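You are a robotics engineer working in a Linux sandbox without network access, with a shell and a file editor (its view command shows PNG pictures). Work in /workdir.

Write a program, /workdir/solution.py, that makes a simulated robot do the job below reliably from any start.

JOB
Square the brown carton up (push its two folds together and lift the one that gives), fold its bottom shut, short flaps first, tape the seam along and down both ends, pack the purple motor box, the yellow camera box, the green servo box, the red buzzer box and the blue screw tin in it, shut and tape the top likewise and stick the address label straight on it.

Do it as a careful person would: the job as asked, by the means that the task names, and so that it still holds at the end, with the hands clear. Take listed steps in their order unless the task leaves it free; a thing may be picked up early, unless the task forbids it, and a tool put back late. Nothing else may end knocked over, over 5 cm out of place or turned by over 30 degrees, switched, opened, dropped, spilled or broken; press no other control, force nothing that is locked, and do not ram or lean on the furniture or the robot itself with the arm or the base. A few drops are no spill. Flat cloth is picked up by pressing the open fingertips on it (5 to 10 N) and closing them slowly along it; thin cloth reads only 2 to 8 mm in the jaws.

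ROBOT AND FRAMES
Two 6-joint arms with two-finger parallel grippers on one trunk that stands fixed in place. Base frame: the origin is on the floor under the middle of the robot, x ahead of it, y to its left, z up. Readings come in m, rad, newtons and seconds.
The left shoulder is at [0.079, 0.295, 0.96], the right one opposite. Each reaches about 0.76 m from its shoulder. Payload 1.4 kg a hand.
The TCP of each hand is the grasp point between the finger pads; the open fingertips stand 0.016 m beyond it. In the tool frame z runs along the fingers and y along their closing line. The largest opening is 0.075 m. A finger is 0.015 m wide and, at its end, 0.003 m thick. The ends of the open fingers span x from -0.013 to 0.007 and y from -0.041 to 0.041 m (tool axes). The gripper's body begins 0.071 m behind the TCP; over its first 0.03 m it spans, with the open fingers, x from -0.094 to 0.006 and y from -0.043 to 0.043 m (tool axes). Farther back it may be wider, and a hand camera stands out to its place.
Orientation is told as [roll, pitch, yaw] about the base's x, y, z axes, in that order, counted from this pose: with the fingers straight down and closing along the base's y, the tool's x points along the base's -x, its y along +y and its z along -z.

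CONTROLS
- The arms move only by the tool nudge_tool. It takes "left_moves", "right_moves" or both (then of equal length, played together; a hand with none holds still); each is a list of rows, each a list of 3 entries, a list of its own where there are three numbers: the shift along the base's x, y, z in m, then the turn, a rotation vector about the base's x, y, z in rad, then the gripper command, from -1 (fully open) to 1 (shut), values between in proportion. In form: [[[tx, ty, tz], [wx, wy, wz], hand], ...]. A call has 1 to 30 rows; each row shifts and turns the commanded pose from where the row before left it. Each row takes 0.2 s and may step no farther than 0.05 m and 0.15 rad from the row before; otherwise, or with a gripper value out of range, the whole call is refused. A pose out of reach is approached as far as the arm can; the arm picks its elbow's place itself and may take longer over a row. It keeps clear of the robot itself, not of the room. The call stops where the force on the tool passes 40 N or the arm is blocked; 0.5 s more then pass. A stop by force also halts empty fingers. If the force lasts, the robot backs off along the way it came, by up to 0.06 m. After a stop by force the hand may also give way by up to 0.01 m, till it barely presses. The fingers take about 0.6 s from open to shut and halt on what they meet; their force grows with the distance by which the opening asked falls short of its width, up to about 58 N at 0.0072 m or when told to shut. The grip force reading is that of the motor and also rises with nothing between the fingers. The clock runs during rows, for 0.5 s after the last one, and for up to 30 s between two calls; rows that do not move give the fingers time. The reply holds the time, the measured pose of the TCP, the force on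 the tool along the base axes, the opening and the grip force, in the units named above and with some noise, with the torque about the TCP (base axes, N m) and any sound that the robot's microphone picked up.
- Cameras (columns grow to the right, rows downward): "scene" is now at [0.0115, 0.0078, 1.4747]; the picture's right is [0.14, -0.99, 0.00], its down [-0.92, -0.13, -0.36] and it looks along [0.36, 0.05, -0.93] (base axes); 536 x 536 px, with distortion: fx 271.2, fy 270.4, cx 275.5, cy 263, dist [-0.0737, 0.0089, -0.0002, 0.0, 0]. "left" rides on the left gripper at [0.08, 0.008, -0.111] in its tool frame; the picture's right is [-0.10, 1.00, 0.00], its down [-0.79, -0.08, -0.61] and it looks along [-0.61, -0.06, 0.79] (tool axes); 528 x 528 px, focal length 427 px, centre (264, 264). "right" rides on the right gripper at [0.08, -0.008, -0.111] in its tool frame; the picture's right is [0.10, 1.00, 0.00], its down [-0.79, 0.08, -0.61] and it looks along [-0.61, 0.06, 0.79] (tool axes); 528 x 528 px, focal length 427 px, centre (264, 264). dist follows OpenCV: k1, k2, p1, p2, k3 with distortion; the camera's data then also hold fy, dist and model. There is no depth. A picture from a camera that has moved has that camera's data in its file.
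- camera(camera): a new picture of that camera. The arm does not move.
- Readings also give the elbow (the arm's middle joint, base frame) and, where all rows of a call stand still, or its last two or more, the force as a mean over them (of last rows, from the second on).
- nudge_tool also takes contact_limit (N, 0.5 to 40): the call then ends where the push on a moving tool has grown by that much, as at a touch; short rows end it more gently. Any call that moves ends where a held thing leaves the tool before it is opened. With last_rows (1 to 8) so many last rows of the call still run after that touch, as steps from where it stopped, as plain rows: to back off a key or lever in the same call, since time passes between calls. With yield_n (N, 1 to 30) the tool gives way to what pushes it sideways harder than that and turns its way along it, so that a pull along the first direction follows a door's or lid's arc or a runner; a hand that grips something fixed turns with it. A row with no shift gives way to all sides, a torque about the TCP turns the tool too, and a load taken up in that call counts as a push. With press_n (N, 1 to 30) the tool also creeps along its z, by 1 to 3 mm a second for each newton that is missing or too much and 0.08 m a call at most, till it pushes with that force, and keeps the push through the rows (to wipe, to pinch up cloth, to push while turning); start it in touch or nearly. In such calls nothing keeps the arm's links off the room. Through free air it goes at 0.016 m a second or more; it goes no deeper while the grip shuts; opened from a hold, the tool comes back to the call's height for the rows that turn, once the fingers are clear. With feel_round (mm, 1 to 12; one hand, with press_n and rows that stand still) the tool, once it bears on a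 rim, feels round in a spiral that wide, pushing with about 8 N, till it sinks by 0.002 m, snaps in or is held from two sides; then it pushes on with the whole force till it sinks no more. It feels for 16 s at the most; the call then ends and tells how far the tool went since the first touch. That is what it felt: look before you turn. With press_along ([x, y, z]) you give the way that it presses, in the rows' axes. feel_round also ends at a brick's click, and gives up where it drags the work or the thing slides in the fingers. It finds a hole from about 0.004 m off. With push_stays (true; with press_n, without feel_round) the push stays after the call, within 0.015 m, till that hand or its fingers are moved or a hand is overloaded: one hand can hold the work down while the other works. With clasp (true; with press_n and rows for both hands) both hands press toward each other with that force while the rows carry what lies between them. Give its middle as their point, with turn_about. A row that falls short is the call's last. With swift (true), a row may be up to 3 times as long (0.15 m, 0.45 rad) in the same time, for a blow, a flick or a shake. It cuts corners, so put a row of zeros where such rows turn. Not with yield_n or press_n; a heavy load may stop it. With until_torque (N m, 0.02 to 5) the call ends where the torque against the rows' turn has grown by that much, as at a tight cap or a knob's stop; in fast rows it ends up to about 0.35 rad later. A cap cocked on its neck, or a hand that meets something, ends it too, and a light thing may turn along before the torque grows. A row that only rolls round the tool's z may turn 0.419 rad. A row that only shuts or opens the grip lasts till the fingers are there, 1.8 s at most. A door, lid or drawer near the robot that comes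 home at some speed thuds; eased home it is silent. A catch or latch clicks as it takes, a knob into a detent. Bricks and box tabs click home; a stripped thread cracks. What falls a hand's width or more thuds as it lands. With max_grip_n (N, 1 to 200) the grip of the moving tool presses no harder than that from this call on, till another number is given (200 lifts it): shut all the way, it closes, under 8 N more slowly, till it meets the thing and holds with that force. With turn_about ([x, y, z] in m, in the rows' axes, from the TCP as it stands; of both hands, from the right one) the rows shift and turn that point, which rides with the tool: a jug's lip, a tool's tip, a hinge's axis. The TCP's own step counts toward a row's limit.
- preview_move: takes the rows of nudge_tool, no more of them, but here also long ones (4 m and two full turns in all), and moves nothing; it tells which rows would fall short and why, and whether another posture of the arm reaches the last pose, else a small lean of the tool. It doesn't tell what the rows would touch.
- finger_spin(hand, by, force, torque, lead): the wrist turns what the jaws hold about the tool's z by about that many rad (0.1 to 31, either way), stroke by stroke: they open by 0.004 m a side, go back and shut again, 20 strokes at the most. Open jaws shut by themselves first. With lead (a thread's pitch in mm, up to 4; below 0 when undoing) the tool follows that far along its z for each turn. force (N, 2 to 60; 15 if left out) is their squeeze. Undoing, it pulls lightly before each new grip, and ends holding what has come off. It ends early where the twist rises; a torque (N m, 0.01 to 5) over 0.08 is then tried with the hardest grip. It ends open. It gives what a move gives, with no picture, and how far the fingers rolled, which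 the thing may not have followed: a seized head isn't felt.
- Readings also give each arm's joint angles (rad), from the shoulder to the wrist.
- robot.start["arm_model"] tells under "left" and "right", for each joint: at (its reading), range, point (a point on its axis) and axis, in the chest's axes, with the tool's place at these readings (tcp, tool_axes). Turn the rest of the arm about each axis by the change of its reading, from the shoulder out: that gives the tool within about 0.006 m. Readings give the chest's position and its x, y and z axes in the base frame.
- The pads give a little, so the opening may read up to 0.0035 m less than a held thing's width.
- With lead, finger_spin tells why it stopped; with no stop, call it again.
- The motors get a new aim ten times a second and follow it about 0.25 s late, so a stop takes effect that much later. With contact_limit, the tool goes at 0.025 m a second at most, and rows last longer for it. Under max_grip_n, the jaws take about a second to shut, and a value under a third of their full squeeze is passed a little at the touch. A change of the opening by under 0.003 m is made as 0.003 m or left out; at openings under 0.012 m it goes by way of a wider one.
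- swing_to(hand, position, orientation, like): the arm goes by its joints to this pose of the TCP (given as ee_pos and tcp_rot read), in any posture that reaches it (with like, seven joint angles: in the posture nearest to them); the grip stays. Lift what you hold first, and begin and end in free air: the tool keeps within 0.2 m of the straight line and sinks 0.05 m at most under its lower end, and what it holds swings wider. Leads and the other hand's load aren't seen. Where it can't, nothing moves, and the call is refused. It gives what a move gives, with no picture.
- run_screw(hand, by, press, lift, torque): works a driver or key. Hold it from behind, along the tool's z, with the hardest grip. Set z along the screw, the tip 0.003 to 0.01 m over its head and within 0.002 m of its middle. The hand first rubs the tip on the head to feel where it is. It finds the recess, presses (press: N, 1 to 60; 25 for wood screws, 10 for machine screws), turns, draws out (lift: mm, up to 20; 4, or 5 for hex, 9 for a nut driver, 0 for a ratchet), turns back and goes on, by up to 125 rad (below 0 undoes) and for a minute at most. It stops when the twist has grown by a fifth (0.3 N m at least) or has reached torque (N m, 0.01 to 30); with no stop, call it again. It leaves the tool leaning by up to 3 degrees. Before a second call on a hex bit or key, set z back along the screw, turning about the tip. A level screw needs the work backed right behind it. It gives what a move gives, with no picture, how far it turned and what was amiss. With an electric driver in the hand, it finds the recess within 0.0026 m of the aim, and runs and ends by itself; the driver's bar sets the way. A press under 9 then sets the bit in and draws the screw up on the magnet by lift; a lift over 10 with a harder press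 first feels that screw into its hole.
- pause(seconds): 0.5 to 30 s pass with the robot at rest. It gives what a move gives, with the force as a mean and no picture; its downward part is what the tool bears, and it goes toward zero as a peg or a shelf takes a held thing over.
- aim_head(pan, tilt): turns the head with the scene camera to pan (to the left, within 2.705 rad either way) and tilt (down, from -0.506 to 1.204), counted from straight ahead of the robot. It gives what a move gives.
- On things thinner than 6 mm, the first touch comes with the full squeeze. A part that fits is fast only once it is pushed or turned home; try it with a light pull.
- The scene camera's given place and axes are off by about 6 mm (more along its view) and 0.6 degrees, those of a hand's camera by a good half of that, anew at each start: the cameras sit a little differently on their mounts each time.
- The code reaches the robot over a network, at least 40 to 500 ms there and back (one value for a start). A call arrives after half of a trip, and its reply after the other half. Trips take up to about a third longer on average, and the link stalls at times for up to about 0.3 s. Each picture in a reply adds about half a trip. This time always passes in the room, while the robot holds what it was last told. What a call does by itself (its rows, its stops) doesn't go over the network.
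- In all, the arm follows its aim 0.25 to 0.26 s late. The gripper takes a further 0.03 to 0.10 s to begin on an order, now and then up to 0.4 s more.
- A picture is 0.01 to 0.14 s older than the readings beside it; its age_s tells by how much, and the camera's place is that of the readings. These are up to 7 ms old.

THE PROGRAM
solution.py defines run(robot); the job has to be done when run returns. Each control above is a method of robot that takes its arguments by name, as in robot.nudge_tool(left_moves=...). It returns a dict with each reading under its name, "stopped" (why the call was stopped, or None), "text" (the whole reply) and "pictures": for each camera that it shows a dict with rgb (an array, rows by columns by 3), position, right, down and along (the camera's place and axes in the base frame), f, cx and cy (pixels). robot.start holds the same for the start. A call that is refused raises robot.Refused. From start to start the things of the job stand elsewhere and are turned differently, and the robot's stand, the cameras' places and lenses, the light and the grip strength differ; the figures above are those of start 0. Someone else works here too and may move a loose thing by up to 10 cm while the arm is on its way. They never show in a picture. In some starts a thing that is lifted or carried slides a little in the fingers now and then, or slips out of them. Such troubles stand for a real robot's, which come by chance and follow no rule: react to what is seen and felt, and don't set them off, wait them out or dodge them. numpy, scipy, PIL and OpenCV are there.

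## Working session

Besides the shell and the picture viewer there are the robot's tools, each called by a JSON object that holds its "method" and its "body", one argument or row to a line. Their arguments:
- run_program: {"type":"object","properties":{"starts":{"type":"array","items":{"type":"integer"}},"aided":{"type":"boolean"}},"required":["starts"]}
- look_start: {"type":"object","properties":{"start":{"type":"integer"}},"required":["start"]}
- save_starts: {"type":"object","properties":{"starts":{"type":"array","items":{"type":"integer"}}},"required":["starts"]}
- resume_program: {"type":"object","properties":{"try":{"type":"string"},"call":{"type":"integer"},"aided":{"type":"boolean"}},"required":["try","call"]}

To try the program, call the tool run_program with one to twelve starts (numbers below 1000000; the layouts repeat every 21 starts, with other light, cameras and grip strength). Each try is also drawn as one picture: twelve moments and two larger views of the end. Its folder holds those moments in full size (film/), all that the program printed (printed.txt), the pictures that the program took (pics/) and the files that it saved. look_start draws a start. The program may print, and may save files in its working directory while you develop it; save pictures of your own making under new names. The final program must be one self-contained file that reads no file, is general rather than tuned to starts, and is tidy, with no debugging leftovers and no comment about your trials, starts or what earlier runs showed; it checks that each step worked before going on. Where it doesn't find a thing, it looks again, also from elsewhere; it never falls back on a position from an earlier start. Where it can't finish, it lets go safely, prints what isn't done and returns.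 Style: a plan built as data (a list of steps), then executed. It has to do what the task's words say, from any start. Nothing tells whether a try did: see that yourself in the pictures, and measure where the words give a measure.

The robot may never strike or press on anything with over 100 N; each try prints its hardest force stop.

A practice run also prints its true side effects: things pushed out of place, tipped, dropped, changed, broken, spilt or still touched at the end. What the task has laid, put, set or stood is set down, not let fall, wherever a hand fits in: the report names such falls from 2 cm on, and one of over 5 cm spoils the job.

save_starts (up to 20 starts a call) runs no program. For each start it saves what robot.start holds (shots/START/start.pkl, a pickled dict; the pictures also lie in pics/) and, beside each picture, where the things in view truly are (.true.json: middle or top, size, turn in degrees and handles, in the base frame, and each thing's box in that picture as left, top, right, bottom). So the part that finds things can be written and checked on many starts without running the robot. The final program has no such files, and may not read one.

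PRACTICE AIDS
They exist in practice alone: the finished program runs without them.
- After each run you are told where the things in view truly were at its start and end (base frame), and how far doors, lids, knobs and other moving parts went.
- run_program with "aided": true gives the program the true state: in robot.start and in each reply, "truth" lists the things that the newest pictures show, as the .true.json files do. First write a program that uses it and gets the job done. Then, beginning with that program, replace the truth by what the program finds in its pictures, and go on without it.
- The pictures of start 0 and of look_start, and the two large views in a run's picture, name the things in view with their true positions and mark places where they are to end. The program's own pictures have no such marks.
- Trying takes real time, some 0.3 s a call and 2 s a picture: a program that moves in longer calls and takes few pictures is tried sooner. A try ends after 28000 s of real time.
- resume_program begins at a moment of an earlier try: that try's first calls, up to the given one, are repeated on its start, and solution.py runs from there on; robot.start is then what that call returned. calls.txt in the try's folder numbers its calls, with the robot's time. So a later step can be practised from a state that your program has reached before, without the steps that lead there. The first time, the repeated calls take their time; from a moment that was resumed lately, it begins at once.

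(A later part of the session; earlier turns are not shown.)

```bash
cd /workdir; sed -n '/^class Servo/,$p' src/c_rig.py; cat tail.py x0.py; cat runs/105_start50/steps.txt; tail -30 runs/105_start50/printed.txt
```

```text
class Servo:
    """Moves hands in short calls and learns from each by how much the soft joints leave them behind."""

    def __init__(self, rig, limit=0.025):
        self.rig, self.limit = rig, limit
        self.lead = {hand: np.zeros(3) for hand in SIDE}
        self.miss = {hand: np.zeros(3) for hand in SIDE}

    def go(self, goals, step=0.008, **options):
        stopped = self.rig.move({hand: shifted(goal, self.lead[hand]) for hand, goal in goals.items()}, step, **options)
        require(not stopped or 'left the tool' in stopped, f'a move was {stopped}')
        for hand, goal in goals.items():
            self.miss[hand] = self.rig.pose(hand)[0] - goal[0]
            self.lead[hand] = np.clip(self.lead[hand] - 0.8 * self.miss[hand] * (not stopped), -self.limit, self.limit)

    def follow(self, hand, way, step=0.015):
        for pose in way:
            self.go({hand: pose}, step)

    def press(self, ways, forces, spot=TIP, step=0.01, **options):
        """Moves along waypoints while the world pushes a spot of each hand with a force, which sets the depth."""
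        self.rig.go({hand: [self.rig.arms[hand].pressing(shifted(pose, self.lead[hand]), forces[hand], spot)
                            for pose in way] for hand, way in ways.items()}, step=step, **options)
        for hand, way in ways.items():
            miss, normal = self.rig.pose(hand)[0] - way[-1][0], unit(forces[hand])
            self.miss[hand] = miss - normal * (miss @ normal)
            self.lead[hand] = np.clip(self.lead[hand] - 0.6 * self.miss[hand], -self.limit, self.limit)

    def worst(self):
        return max(norm(miss) for miss in self.miss.values())



# ===== development tail (not part of the final program) =====
import pickle, sys, time, traceback
np.set_printoptions(precision=3, suppress=True, linewidth=200)
class Proxy:
    def __init__(s, robot): s.Refused = robot.Refused; s.robot, s.start, s.n, s.truth, s.log = robot, robot.start, 0, {}, open('log.txt', 'w'); s.steps = open('steps.txt', 'w'); s.note(robot.start)
    def note(s, r):
        if r.get('truth') and r.get('pictures'): s.last = r['truth']; s.truth.update({t['name']: t for t in r['truth']})
    def tip(s, h, r):
        if not CELL[0]: return ''
        g = CELL[0].rig; g.reply.update(r); return ','.join(f'{v:.1f}' for v in (g.place_of(h) - Z * TABLE) * 1000)
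    def __getattr__(s, k):
        def f(**a):
            st = [f'{x.name}:{x.lineno}' for x in traceback.extract_stack()[:-1] if x.filename.endswith('solution.py') and x.name not in ('run', 'carry_out', 'call', 'move', '<lambda>', '<listcomp>', 'go', 'picture', 'pictures', 'nudge', 'jaws')][-2:]
            if s.n > 420 + 45 * LAST: raise RuntimeError('call budget')
            r = getattr(s.robot, k)(**a); s.n += 1; s.note(r)
            x = {q: v for q, v in r.items() if 'heard' in q or 'reach' in q}
            F = ' '.join(f"{h[0]}F{np.round(r[h+'_ft_force']).astype(int)} o{r[h+'_opening']*1000:.1f} {s.tip(h, r)}" for h in SIDE if h + '_moves' in a)
            print(s.n, f"{r.get('clock',0):.0f}", a.get('camera', k if k != 'nudge_tool' else len(a.get('left_moves') or a['right_moves'])), '/'.join(st), F, (r.get('stopped') or '')[:60], x or '', file=s.log, flush=True)
            if 'other arm' in str(x): print('   J', r['left_joint angles'], r['right_joint angles'], file=s.log)
            if (r.get('stopped') and 'contact_limit' not in a and 'crease' not in st[-1]) or str(list(x.values())).replace('rip','').replace('snap','').strip("[]', "): print('   !', s.n, st[-2:], (r.get('stopped') or '')[:70], str(list(x.values()))[:90] if x else '')
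            return r
        return f
def carton_true(T):
    A = []; B = []; W = {'front': (-Y * 0.0765, X), 'back': (Y * 0.0765, -X), 'left': (X * 0.112, Y), 'right': (-X * 0.112, -Y)}
    for t in T:
        n = t['name'].split()
        if n[0] != 'brown' or len(n) < 4 or n[2] not in W: continue
        c, ax = W[n[2]]
        if n[3] == 'wall': a = c; b = t['centre']; ax = -Z
        else: s = -1 if n[3] == 'bottom' else 1; a = c + Z * s * (0.045 if n[2] in ('front', 'back') else 0.042); b = t['pivot']; ax = -s * ax
        for k in (-0.06, 0.06): A.append(a + k * ax); B.append(np.array(b) + k * np.array(t['axis']))
    if len(A) < 4: return None
    A = np.array(A); B = np.array(B); R = Rotation.align_vectors(B - B.mean(0), A - A.mean(0))[0].as_matrix()
    return B.mean(0) - R @ A.mean(0), R
def tell(cell, look=False):
    P = cell.rig.robot; c = cell.world.things.get(CARTON)
    if look: cell.rig.call('camera', camera='scene')
    s = '' if not c else f'mine {c.place[0]:.3f},{c.place[1]:.3f},{c.place[2]:.0f} sk{c.skew:.0f} fl{c.flaps[1].round().astype(int)}'
    if P.truth:
        f = carton_true(P.last); t = P.truth['brown carton']
        if c and c.lying or not f: s += f" | true {t['centre'][:2]} {t['yaw']+180:.0f}"
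        else: s += f" | true {f[0][0]:.3f},{f[0][1]:.3f},{f[0][2]:.3f},{bearing(f[1][:,0]):.0f} up{f[1][2,2]:.2f}"
        s += ' ' + ' '.join(f"{''.join(w[0] for w in t['name'][13:].split()[:2]).upper()}{t['now']:.0f}" for t in sorted(P.last, key=lambda t: t['name'][-9:]) if 'now' in t and abs(t['now']) > 0.5)
    return s
class Loader(pickle.Unpickler):
    def find_class(s, m, n): return globals()[n] if n in globals() and isinstance(globals()[n], type) and m == __name__ else super().find_class(m, n)
class Saver(pickle.Pickler):
    def persistent_id(s, o): return 'robot' if isinstance(o, Proxy) else None
def save(cell, name):
    cell.rig.reply.pop('pictures', None)
    with open(f'{name}.pkl', 'wb') as f: Saver(f).dump((cell, cell.rig.robot.n, cell.rig.robot.truth))
_Trouble_init = Trouble.__init__
def _ti(s, *a):
    _Trouble_init(s, *a); print('   T', CELL[0].rig.robot.n, a[0][:70], [f'{x.name}:{x.lineno}' for x in traceback.extract_stack()[:-1] if x.filename.endswith('solution.py') and x.name not in ('run', 'carry_out', 'require', '__init__', 'best_of')][-3:])
Trouble.__init__ = _ti
CELL = [None]; FRESH_LAST = 99
def run(robot):
    P = Proxy(robot); sys.modules.setdefault(__name__, type(sys)(__name__)).__dict__.update(globals())
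    resumed = robot.start['clock'] > 1; first, last = (FIRST, LAST) if resumed or not RESUME else (0, FRESH_LAST)
    if resumed:
        L = Loader(open('/workdir/runs/' + RESUME + '.pkl', 'rb')); L.persistent_load = lambda i: P
        cell, P.n, P.truth = L.load(); cell.rig.reply.update(robot.start); P.last = list(P.truth.values())
    else: cell = Cell(P)
    CELL[0] = cell
    if 'before' in globals() and resumed: before(cell)
    for i, step in enumerate(PLAN):
        if not first <= i <= last: continue
        t0 = time.process_time(); why = carry_out(cell, step)
        print(f"[{i}] c{P.n} {cell.rig.reply['clock']:.0f}s cpu{time.process_time()-t0:.0f} {step.text[:22]}: {tell(cell)}", flush=True, file=P.log and sys.stdout if why or i == last else P.steps)
        if why: print('FAILED', why); save(cell, 'fail'); break
        save(cell, f's{i}')
    if 'after' in globals(): after(cell)
def _wrap_see(name):
    f=getattr(Cell,name)
    def g(s,*a,**k):
        DEPTH[0]+=1
        try: r=f(s,*a,**k)
        finally: DEPTH[0]-=1
        if not DEPTH[0]: n=s.rig.robot.n; print('   see',n,tell(s),file=s.rig.robot.log); save(s,f'c{n}')
        return r
    setattr(Cell,name,g)
DEPTH=[0]; _wrap_see('see_carton'); _wrap_see('see_flap_pair')
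[0] c45 115s cpu24 find the things and ca: mine 0.457,0.029,90 sk2 fl[0 0 0 0]
[1] c203 418s cpu34 square the carton up: mine 0.483,-0.046,89 sk93 fl[0 0 0 0]
[2] c214 452s cpu5 stand it bottom up: mine 0.454,0.031,93 sk93 fl[0 0 2 2]
[3] c214 452s cpu1 slide it in front of t: mine 0.454,0.031,93 sk93 fl[0 0 2 2]
[4] c264 521s cpu5 fold the bottom's shor: mine 0.456,0.033,93 sk93 fl[-1 91  0 94]
[5] c298 573s cpu6 lay the tape gun ready: mine 0.456,0.033,93 sk93 fl[-1 91  0 94]
[6] c311 600s cpu3 turn the carton for ta: mine 0.454,-0.005,157 sk92 fl[-1 91  0 91]
[7] c329 626s cpu3 fold the bottom's long: mine 0.456,-0.004,156 sk92 fl[45 92 45 91]
[8] c413 768s cpu13 tape the bottom: mine 0.444,0.006,156 sk92 fl[90 90 90 90]
[9] c432 802s cpu3 turn the carton over: mine 0.433,0.016,157 sk89 fl[1 0 2 2]
[10] c443 827s cpu4 turn it for packing: mine 0.442,-0.013,91 sk87 fl[ 2  0 -1  3]
[11] c456 853s cpu4 bend the top's short f: mine 0.440,-0.014,90 sk87 fl[  2 -27  -2 -30]
[12] c476 888s cpu4 pack the purple motor : mine 0.440,-0.014,90 sk87 fl[  2 -27  -2 -30]
[13] c498 925s cpu4 pack the yellow camera: mine 0.437,-0.013,91 sk88 fl[  2 -27  -2 -29]
[14] c520 962s cpu3 pack the green servo b: mine 0.437,-0.014,90 sk87 fl[  2 -27  -2 -29]
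[15] c542 999s cpu3 pack the red buzzer bo: mine 0.438,-0.013,90 sk87 fl[  2 -27  -2 -30]
[16] c570 1051s cpu4 pack the blue screw ti: mine 0.438,-0.013,90 sk87 fl[  2 -27  -3 -30]
[17] c593 1109s cpu3 fold the top's short f: mine 0.437,-0.013,90 sk87 fl[ 0 82  0 83]
[18] c604 1133s cpu2 turn the carton for ta: mine 0.451,-0.001,156 sk87 fl[-1 77  0 81]
   T 46 no room because of the yellow camera box ['square_up:1793', 'plan_opening:1591']
   T 96 no room because of the blue screw tin ['square_up:1797', 'push_carton:1773', 'need_room:1304']
   T 99 the blue screw tin is not where it was ['set_aside:2242', 'pick:2156', 'confirm:1425']
square the carton up: the blue screw tin is not where it was
   T 133 no room because of the blue screw tin ['square_up:1797', 'push_carton:1773', 'need_room:1304']
   T 149 no room because of the yellow camera box ['square_up:1797', 'push_carton:1773', 'need_room:1304']
   T 264 no room because of the blue screw tin ['lay_gun_crosswise:2493', 'take_gun:2431']
   ! 614 ['fold_long_flaps:2028', 'sweep_flap_pair:2006'] stopped in row 3 (right hand): the force on the tool passed its limit  
   T 614 a move was stopped in row 3 (right hand): the force on the tool passed ['fold_long_flaps:2028', 'sweep_flap_pair:2006', 'go:545']
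fold the top's long flaps: a move was stopped in row 3 (right hand): the force on the tool passed its limit at 42 N (the readings are from after the stop); the commanded pose is now the measured one
   ! 629 ['fold_long_flaps:2028', 'sweep_flap_pair:2006'] stopped in row 3 (right hand): the force on the tool passed its limit  
   T 629 a move was stopped in row 3 (right hand): the force on the tool passed ['fold_long_flaps:2028', 'sweep_flap_pair:2006', 'go:545']
fold the top's long flaps: a move was stopped in row 3 (right hand): the force on the tool passed its limit at 43 N (the readings are from after the stop); the commanded pose is now the measured one
   ! 644 ['fold_long_flaps:2028', 'sweep_flap_pair:2006'] stopped in row 3 (right hand): the force on the tool passed its limit  
   T 644 a move was stopped in row 3 (right hand): the force on the tool passed ['fold_long_flaps:2028', 'sweep_flap_pair:2006', 'go:545']
fold the top's long flaps: a move was stopped in row 3 (right hand): the force on the tool passed its limit at 42 N (the readings are from after the stop); the commanded pose is now the measured one
   ! 659 ['fold_long_flaps:2028', 'sweep_flap_pair:2006'] stopped in row 3 (right hand): the force on the tool passed its limit  
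   T 659 a move was stopped in row 3 (right hand): the force on the tool passed ['fold_long_flaps:2028', 'sweep_flap_pair:2006', 'go:545']
fold the top's long flaps: a move was stopped in row 3 (right hand): the force on the tool passed its limit at 42 N (the readings are from after the stop); the commanded pose is now the measured one
[19] c663 1230s cpu5 fold the top's long fl: mine 0.448,-0.014,159 sk89 fl[ 0 72  9 81]
FAILED a move was stopped in row 3 (right hand): the force on the tool passed its limit at 42 N (the readings are from after the stop); the commanded pose is now the measured one
```

```bash
cd /workdir; grep -H "^\[1[78]\].*true" runs/*/steps.txt runs/*/printed.txt | sed 's/fold the top.s short f//; s/runs\///; s/\/steps.txt//' | awk '{ $2="";$3="";$4=""; print}' | grep "\[17\]" | cut -c1-200 | tail -30; sed -n '/fold_top_short/p' runs/105_start50/log.txt | head -0; awk '$1>=571 && $1<=593' runs/105_start50/log.txt | cut -c1-170; awk '$1>=604 && $1<=616' runs/105_start50/log.txt | cut -c1-170
```

```text
094_start11/printed.txt:[17]    : mine 0.440,0.022,90 sk87 fl[ 1 89 0 83] | true 0.446,0.023,0.787,-89 up1.00 RT83 LT83 RW87 LW87
094_start13/printed.txt:[17]    : mine 0.441,0.028,91 sk87 fl[ 0 80 -2 82] | true 0.435,0.027,0.787,-88 up1.00 RT77 FT-1 LT83 RW87 LW87
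094_start14/printed.txt:[17]    : mine 0.443,0.050,93 sk87 fl[ 0 87 -1 82] | true 0.436,0.049,0.788,-86 up1.00 RT83 FT-1 RW87 RB90
095_start40/printed.txt:[17]    : mine 0.406,-0.019,90 sk87 fl[-1 80 -1 79] | true 0.404,-0.024,0.787,-89 up1.00 LT83 RT83 FT-1 RW87 LW87
096_start46/printed.txt:[17]    : mine 0.441,0.015,93 sk87 fl[ 0 88 0 82] | true 0.446,0.015,0.787,-86 up1.00 RT82 LT83 RW87 LW87
099_start24/printed.txt:[17]    : mine 0.445,0.024,92 sk87 fl[ 0 87 1 82] | true 0.441,0.023,0.787,-87 up1.00 RT83 LT83 RW88 LW88
099_start26/printed.txt:[17]    : mine 0.441,0.031,91 sk87 fl[ 0 88 0 82] | true 0.441,0.035,0.787,-88 up1.00 RT83 RW87 LW87
099_start27/printed.txt:[17]    : mine 0.436,0.029,90 sk87 fl[ 1 87 -1 82] | true 0.432,0.029,0.787,-89 up1.00 RT83 LT83 RW87 LW87
099_start28/printed.txt:[17]    : mine 0.440,0.018,92 sk87 fl[ 1 87 -1 82] | true 0.443,0.020,0.787,-88 up1.00 RT83 LT83 RW88 LW88
100_start31/printed.txt:[17]    : mine 0.440,-0.009,90 sk87 fl[ 0 88 -1 82] | true 0.445,-0.010,0.787,-89 up1.00 LT83 RT83 FT-1 RW87 LW87
100_start38/printed.txt:[17]    : mine 0.437,0.033,90 sk88 fl[ 2 88 -1 84] | true 0.437,0.036,0.787,-90 up1.00 RT83 LT83 RW88 LW88
100_start49/printed.txt:[17]    : mine 0.439,0.011,92 sk88 fl[ 2 88 -2 83] | true 0.435,0.013,0.787,-87 up1.00 RT83 LT83 RW88 LW88
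571 1056 18 park:1337/travel_both:1328 lF[2 1 0] o62.9 343.9,419.3,297.9 rF[ 3 -2  3] o54.4 341.4,-413.3,299.2  
572 0 scene g:3032/see_carton:1450   
573 1062 18 approach_carton:1436/travel_both:1328 lF[2 0 1] o0.0 431.1,172.2,121.3 rF[-3  0  1] o0.0 442.2,-197.5,123.5  
574 0 scene approach_carton:1437/confirm:1412   
575 1063 1 fold_top_short_flaps:2061/sweep_flap_pair:2006 lF[-4  0  1] o0.0 434.1,171.9,122.4 rF[-4  1  1] o0.0 442.5,-197.6,123.5  
576 1064 3 fold_top_short_flaps:2061/sweep_flap_pair:2006 lF[2 0 2] o0.0 432.8,149.7,119.7 rF[ 6 -1 -1] o0.0 442.0,-175.5,116.6  
577 1065 2 fold_top_short_flaps:2061/sweep_flap_pair:2006 lF[ 1  2 -3] o0.0 432.5,137.6,123.5 rF[ 2 -1 -1] o0.0 441.0,-163.5,125.5  
578 1066 2 fold_top_short_flaps:2061/sweep_flap_pair:2006 lF[ 0  0 -2] o0.0 436.3,124.3,132.9 rF[ 2 -2 -1] o0.0 440.2,-153.5,132.0  
579 1068 2 fold_top_short_flaps:2061/sweep_flap_pair:2006 lF[ 6  1 -1] o0.0 435.8,115.1,135.8 rF[ 6 -2 -2] o0.0 439.5,-140.2,137.5  
580 1069 2 fold_top_short_flaps:2061/sweep_flap_pair:2006 lF[-1  3 -1] o0.0 436.0,102.3,138.0 rF[ 6 -2  0] o0.0 438.9,-128.0,137.1  
581 1070 2 fold_top_short_flaps:2061/sweep_flap_pair:2006 lF[-4  4  1] o0.0 438.6,87.2,138.3 rF[ 5 -3  0] o0.0 436.5,-115.7,135.1  
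582 1071 2 fold_top_short_flaps:2061/sweep_flap_pair:2006 lF[-6  3  2] o0.0 436.8,77.3,131.3 rF[-4 -3  2] o0.0 436.4,-103.9,133.8  
583 1072 2 fold_top_short_flaps:2061/sweep_flap_pair:2006 lF[-7  4  3] o0.0 437.2,65.9,123.7 rF[-4 -4  4] o0.0 435.7,-92.0,125.6  
584 1073 2 fold_top_short_flaps:2061/sweep_flap_pair:2006 lF[-4  3  6] o0.0 437.7,57.8,114.1 rF[-6 -3  5] o0.0 435.2,-82.9,114.5  
585 1074 2 fold_top_short_flaps:2061/sweep_flap_pair:2006 lF[-6  4  6] o0.0 438.3,52.4,101.8 rF[-3 -2  6] o0.0 435.3,-78.5,102.8  
586 1076 2 fold_top_short_flaps:2061/sweep_flap_pair:2006 lF[-7  4  4] o0.0 439.1,51.4,87.8 rF[-5 -2  6] o0.0 435.5,-77.3,88.1  
587 1077 2 fold_top_short_flaps:2061/sweep_flap_pair:2006 lF[-4  1  4] o0.0 445.9,47.5,79.3 rF[2 1 6] o0.0 442.2,-74.9,77.2  
588 1078 3 fold_top_short_flaps:2061/sweep_flap_pair:2006 lF[ 0 -4  3] o0.0 440.5,54.2,63.8 rF[0 3 3] o0.0 437.6,-81.3,63.6  
589 1079 2 fold_top_short_flaps:2061/sweep_flap_pair:2006 lF[-1 -5  6] o0.0 444.7,52.5,58.9 rF[-1  4  5] o0.0 438.7,-85.2,55.2  
590 1102 pause fold_top_short_flaps:2061/sweep_flap_pair:2012   
591 1105 12 fold_top_short_flaps:2061/sweep_flap_pair:2013 lF[ 5 -1 -1] o0.0 442.5,93.3,151.0 rF[4 1 0] o0.0 442.2,-118.9,150.4  
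592 1109 17 park:1337/travel_both:1328 lF[ 0  0 -2] o0.0 343.4,420.1,298.2 rF[1 0 1] o0.0 345.8,-417.4,297.3  
593 0 scene g:3032/see_carton:1450   
604 0 scene slide_to:1926/look:1391   
605 1138 13 approach_carton:1436/travel_both:1328 lF[-7  1 -1] o0.0 493.0,110.3,151.0 rF[ 1 -1  2] o0.0 406.8,-108.7,152.9  
606 0 scene approach_carton:1437/confirm:1412   
607 1140 1 fold_long_flaps:2028/sweep_flap_pair:2006 lF[-8  1 -1] o0.0 494.2,109.1,151.5 rF[-4 -1  0] o0.0 406.7,-109.1,151.9  
608 1141 3 fold_long_flaps:2028/sweep_flap_pair:2006 lF[ 8 -1 -1] o0.0 484.8,89.7,146.2 rF[-6 -3 -1] o0.0 413.9,-90.2,151.6  
609 1142 3 fold_long_flaps:2028/sweep_flap_pair:2006 lF[ 9 -2  0] o0.0 479.4,74.0,150.2 rF[-5 -3 -1] o0.0 423.7,-77.8,152.7  
610 1143 2 fold_long_flaps:2028/sweep_flap_pair:2006 lF[7 3 1] o0.0 478.3,71.1,149.4 rF[-7 -6  1] o0.0 424.6,-71.9,150.0  
611 1144 2 fold_long_flaps:2028/sweep_flap_pair:2006 lF[9 7 4] o0.0 476.6,64.8,148.3 rF[-7 -8  2] o0.0 426.7,-62.7,145.8  
612 1146 3 fold_long_flaps:2028/sweep_flap_pair:2006 lF[ 7 13  8] o0.0 476.0,59.9,143.2 rF[ -7 -13   6] o0.0 427.0,-58.3,141.5  
613 1147 3 fold_long_flaps:2028/sweep_flap_pair:2006 lF[ 7 21 16] o0.0 475.5,56.9,139.1 rF[ -9 -24  18] o0.0 427.1,-55.5,139.5  
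614 1148 3 fold_long_flaps:2028/sweep_flap_pair:2006 lF[-4  5 -1] o0.0 481.1,64.2,135.1 rF[ 5 -5  8] o0.0 427.1,-57.5,140.1 stopped in row 3 (right hand): the force on th
615 1151 12 fold_long_flaps:2028/sweep_flap_pair:2009 lF[-8  1 -1] o0.0 490.2,99.3,152.5 rF[ 5  1 -1] o0.0 408.4,-106.4,145.3  
616 1153 4 let_go_safely:2907 lF[-9  1 -3] o0.0 491.1,99.2,194.2  
```

```bash
cd /workdir; sed -n '/^class Carton/,$p' src/e_things.py; grep -n -E "^def (at|tool|leaning|options|times|shifted|joined)" -A7 src/a_geometry.py | grep -v '^--' | cut -d- -f2- | head -70; grep -n "TIP\b.*=\|CORNER.*=" src/[ab]*.py; tail -4 runs/094_start13/printed.txt | cut -c1-200; cat build.py ed.py
```

```text
class Carton(Thing):
    """The carton. While it lies on a long wall, its place is that wall's middle. skew is the angle at the fold that
    gives (90 when square). flaps holds the angles (0 straight on, 90 shut) of the flaps at -z and at +z, each in the
    order of the walls at -y, +x, +y and -x. When it stands, +z is the upper end."""

    colour, doubt = 'card', vec(0.008, 0.008, 3)

    def __init__(self):
        super().__init__()
        self.lying, self.skew, self.flaps = True, 2.0, np.zeros((2, 4))

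    @property
    def height(self):
        return 0.004 if self.lying else 0.048 if self.flaps[0, 0] > 80 else LONG_HINGE + FLAP

    @property
    def mark(self):
        return vec(-cos(self.skew), 0, sin(self.skew)) * WIDTH / 2 * self.lying

    @property
    def area(self):
        return 0.09 if self.lying else 0.06

    def yaws(self, long_side):
        return long_side + vec(0, 180) if self.skew < 10 else self.place[2] + np.arange(-80, 81, 20)

    def pose(self):
        p, R = super().pose()
        return (p + R @ self.mark, R @ about(X, 90)) if self.lying else (p, R)

    def credit(self, picture):
        """The flat carton shows which way round it lies by the dark slots between its upper flaps."""
        if self.skew > 10:
            return 1.0
        p, R = Thing.pose(self)
        x, y = np.meshgrid(np.linspace(-0.009, 0.009, 13), np.outer((-1, 1), np.linspace(0.055, 0.11, 8)))
        slots = p + np.stack([x + LENGTH / 2 - WIDTH, y, 0 * x + 0.006], -1) @ R.T
        shade = sample(picture.image, picture.project(slots))
        return 0.7 + np.median(1 - shade[..., 0].min(1) / shade[..., 0].max(1))

    def side(self, direction):
        """Index, upper hinge and outward normal of the wall that faces most nearly in a direction."""
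        walls = self.boxes()[::3]
        i = int(np.argmax([wall.axes[:, 2] @ direction for wall in walls]))
        return i, walls[i].centre + Z * walls[i].half[0], walls[i].axes[:, 2]

    def tape_shares(self, picture):
        """How much of the upper seam, and of its run down the near wall, is more vivid than the card beside it."""
        middle, along = self.pose()[0], self.side(-X)[2]
        seam = middle + HALF[2] * Z + times(np.linspace(-0.1, 0.1, 11), along)
        leg = middle + HALF[0] * along + times(np.linspace(0.016, 0.04, 4), Z)
        lanes = times(vec(0, 0.05, -0.05), np.cross(Z, along))
        vivid = [sample(picture.hsv, picture.project(points[:, None] + lanes))[..., 1] for points in (seam, leg)]
        return [np.mean(lane[:, 0] - lane[:, 1:].max(1) > 0.1) for lane in vivid]

    def with_flap(self, side, angle):
        other = self.changed()
        other.flaps[1, side] = angle
        return other

    def boxes(self):
        """Each wall, followed by its two flaps."""
        (p, R), across = self.pose(), heading(180 - self.skew) * WIDTH
        folds = [(X * LENGTH * a + across * b) / 2 for a, b in ((-1, -1), (1, -1), (1, 1), (-1, 1), (-1, -1))]
        plates = []
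        for i, (a, b) in enumerate(zip(folds, folds[1:])):
            along, hinge = unit(b - a), SHORT_HINGE if i % 2 else LONG_HINGE
            out, half = vec(along[1], -along[0], 0), norm(b - a) / 2
            middle = (a + b) / 2 + out * (CARD / 2 + 0.0005 * (i % 2))
            plates.append(Box(p + R @ middle, R @ np.array([Z, along, out]).T, vec(hinge, half, CARD / 2)))
            for end, angle in zip((-Z, Z), self.flaps[:, i]):
                up = end * cos(angle) - out * sin(angle)
                plates.append(Box(p + R @ (middle + end * hinge + up * FLAP / 2),
                                  R @ np.array([up, along, end * sin(angle) + out * cos(angle)]).T,
                                  vec(FLAP / 2, half - 0.0035, CARD / 2)))
        return plates

75:def times(amounts, direction):
    return np.asarray(amounts, float)[..., None] * direction


def heading(degrees):
    return times(cos(degrees), X) + times(sin(degrees), Y)


119:def tool(z, x):
    """Tool axes with the fingers along z and the camera side towards x."""
    z, x = np.broadcast_arrays(unit(z), x)
    x = unit(x - times((x * z).sum(-1), z))
    return np.stack([x, np.cross(z, x), z], -1)


126:def leaning(direction, degrees):
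    """Downwards, tipped towards a level direction."""
    return times(tan(degrees), direction) - Z


131:def at(point, R, spot):
    """The pose that brings a spot of the tool to a point."""
    return point - apply(R, spot), R


136:def shifted(pose, shift):
    return (pose[0] + shift,) + tuple(pose[1:])


def grid(*ranges):
    """All combinations of the ranges, as one array for each."""
    return np.array(list(itertools.product(*ranges)), float).T

145:def options(*ranges):
    """The same as columns, to be broadcast against the waypoints of a move."""
    return grid(*ranges)[..., None]


150:def joined(*ball_sets):
    """Several sets of balls (centres, radii) as one."""
    return (np.concatenate([centres.reshape(-1, 3) for centres, _ in ball_sets]),
            np.concatenate([np.broadcast_to(radii, centres.shape[:-1]).ravel() for centres, radii in ball_sets]))


def ball_gap(centres, radii, other_centres, other_radii):
    """Least distance between two sets of balls."""
src/b_arms.py:17:TIP = vec(-0.003, 0, 0.016)                             # the middle of the fingers' end
src/b_arms.py:18:CORNER = vec(0.006, 0, 0.016)                           # its corner on the camera's side
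   T 743 a move was stopped in row 3 (right hand): the force on the tool passed ['fold_long_flaps:1912', 'sweep_flap_pair:1890', 'go:532']
fold the top's long flaps: a move was stopped in row 3 (right hand): the force on the tool passed its limit at 43 N (the readings are from after the stop); the commanded pose is now the measured one
[19] c747 1210s cpu4 fold the top's long fl: mine 0.452,-0.010,157 sk89 fl[ 1 75  7 81] | true 0.447,-0.010,0.787,-22 up1.00 BT1 FT7 RT77 LT82 BW91 RW89 BB90 FB90
FAILED a move was stopped in row 3 (right hand): the force on the tool passed its limit at 43 N (the readings are from after the stop); the commanded pose is now the measured one
"""build.py final | build.py FIRST LAST [RESUME] ; extra dev code in x.py"""
import sys,mods,os,re
s=mods.source(); a=sys.argv[1:]
if a[0]!='final':
    s+=open('/workdir/tail.py').read()+f"FIRST,LAST,RESUME={a[0]},{a[1]},{a[2] if len(a)>2 else None!r}\n"+open('/workdir/x.py').read()
    if len(a)>2:
        d,n=a[2].split('/'); print([l[:40] for l in open(f'/workdir/runs/{d}/printed.txt') if l.startswith(f'[{n[1:]}]')])
open('/workdir/solution.py','w').write(s); compile(s,'s','exec')
import glob
def sub(f,a,b,n=1):
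    f=glob.glob('/workdir/src/'+f+'*')[0]; s=open(f).read(); assert s.count(a)==n,(f,a[:60],s.count(a)); open(f,'w').write(s.replace(a,b))
def setdef(f,name,new):
    """replace a top-level def/class"""
    import re
    f=glob.glob('/workdir/src/'+f+'*')[0]; s=open(f).read(); m=re.search(r'^(def|class) '+name+r'\b.*?(?=^\S|\Z)',s,re.S|re.M); assert m,name
    tail=m.group(0)[len(m.group(0).rstrip('\n')):]; open(f,'w').write(s[:m.start()]+new.strip('\n')+tail+s[m.end():])
```

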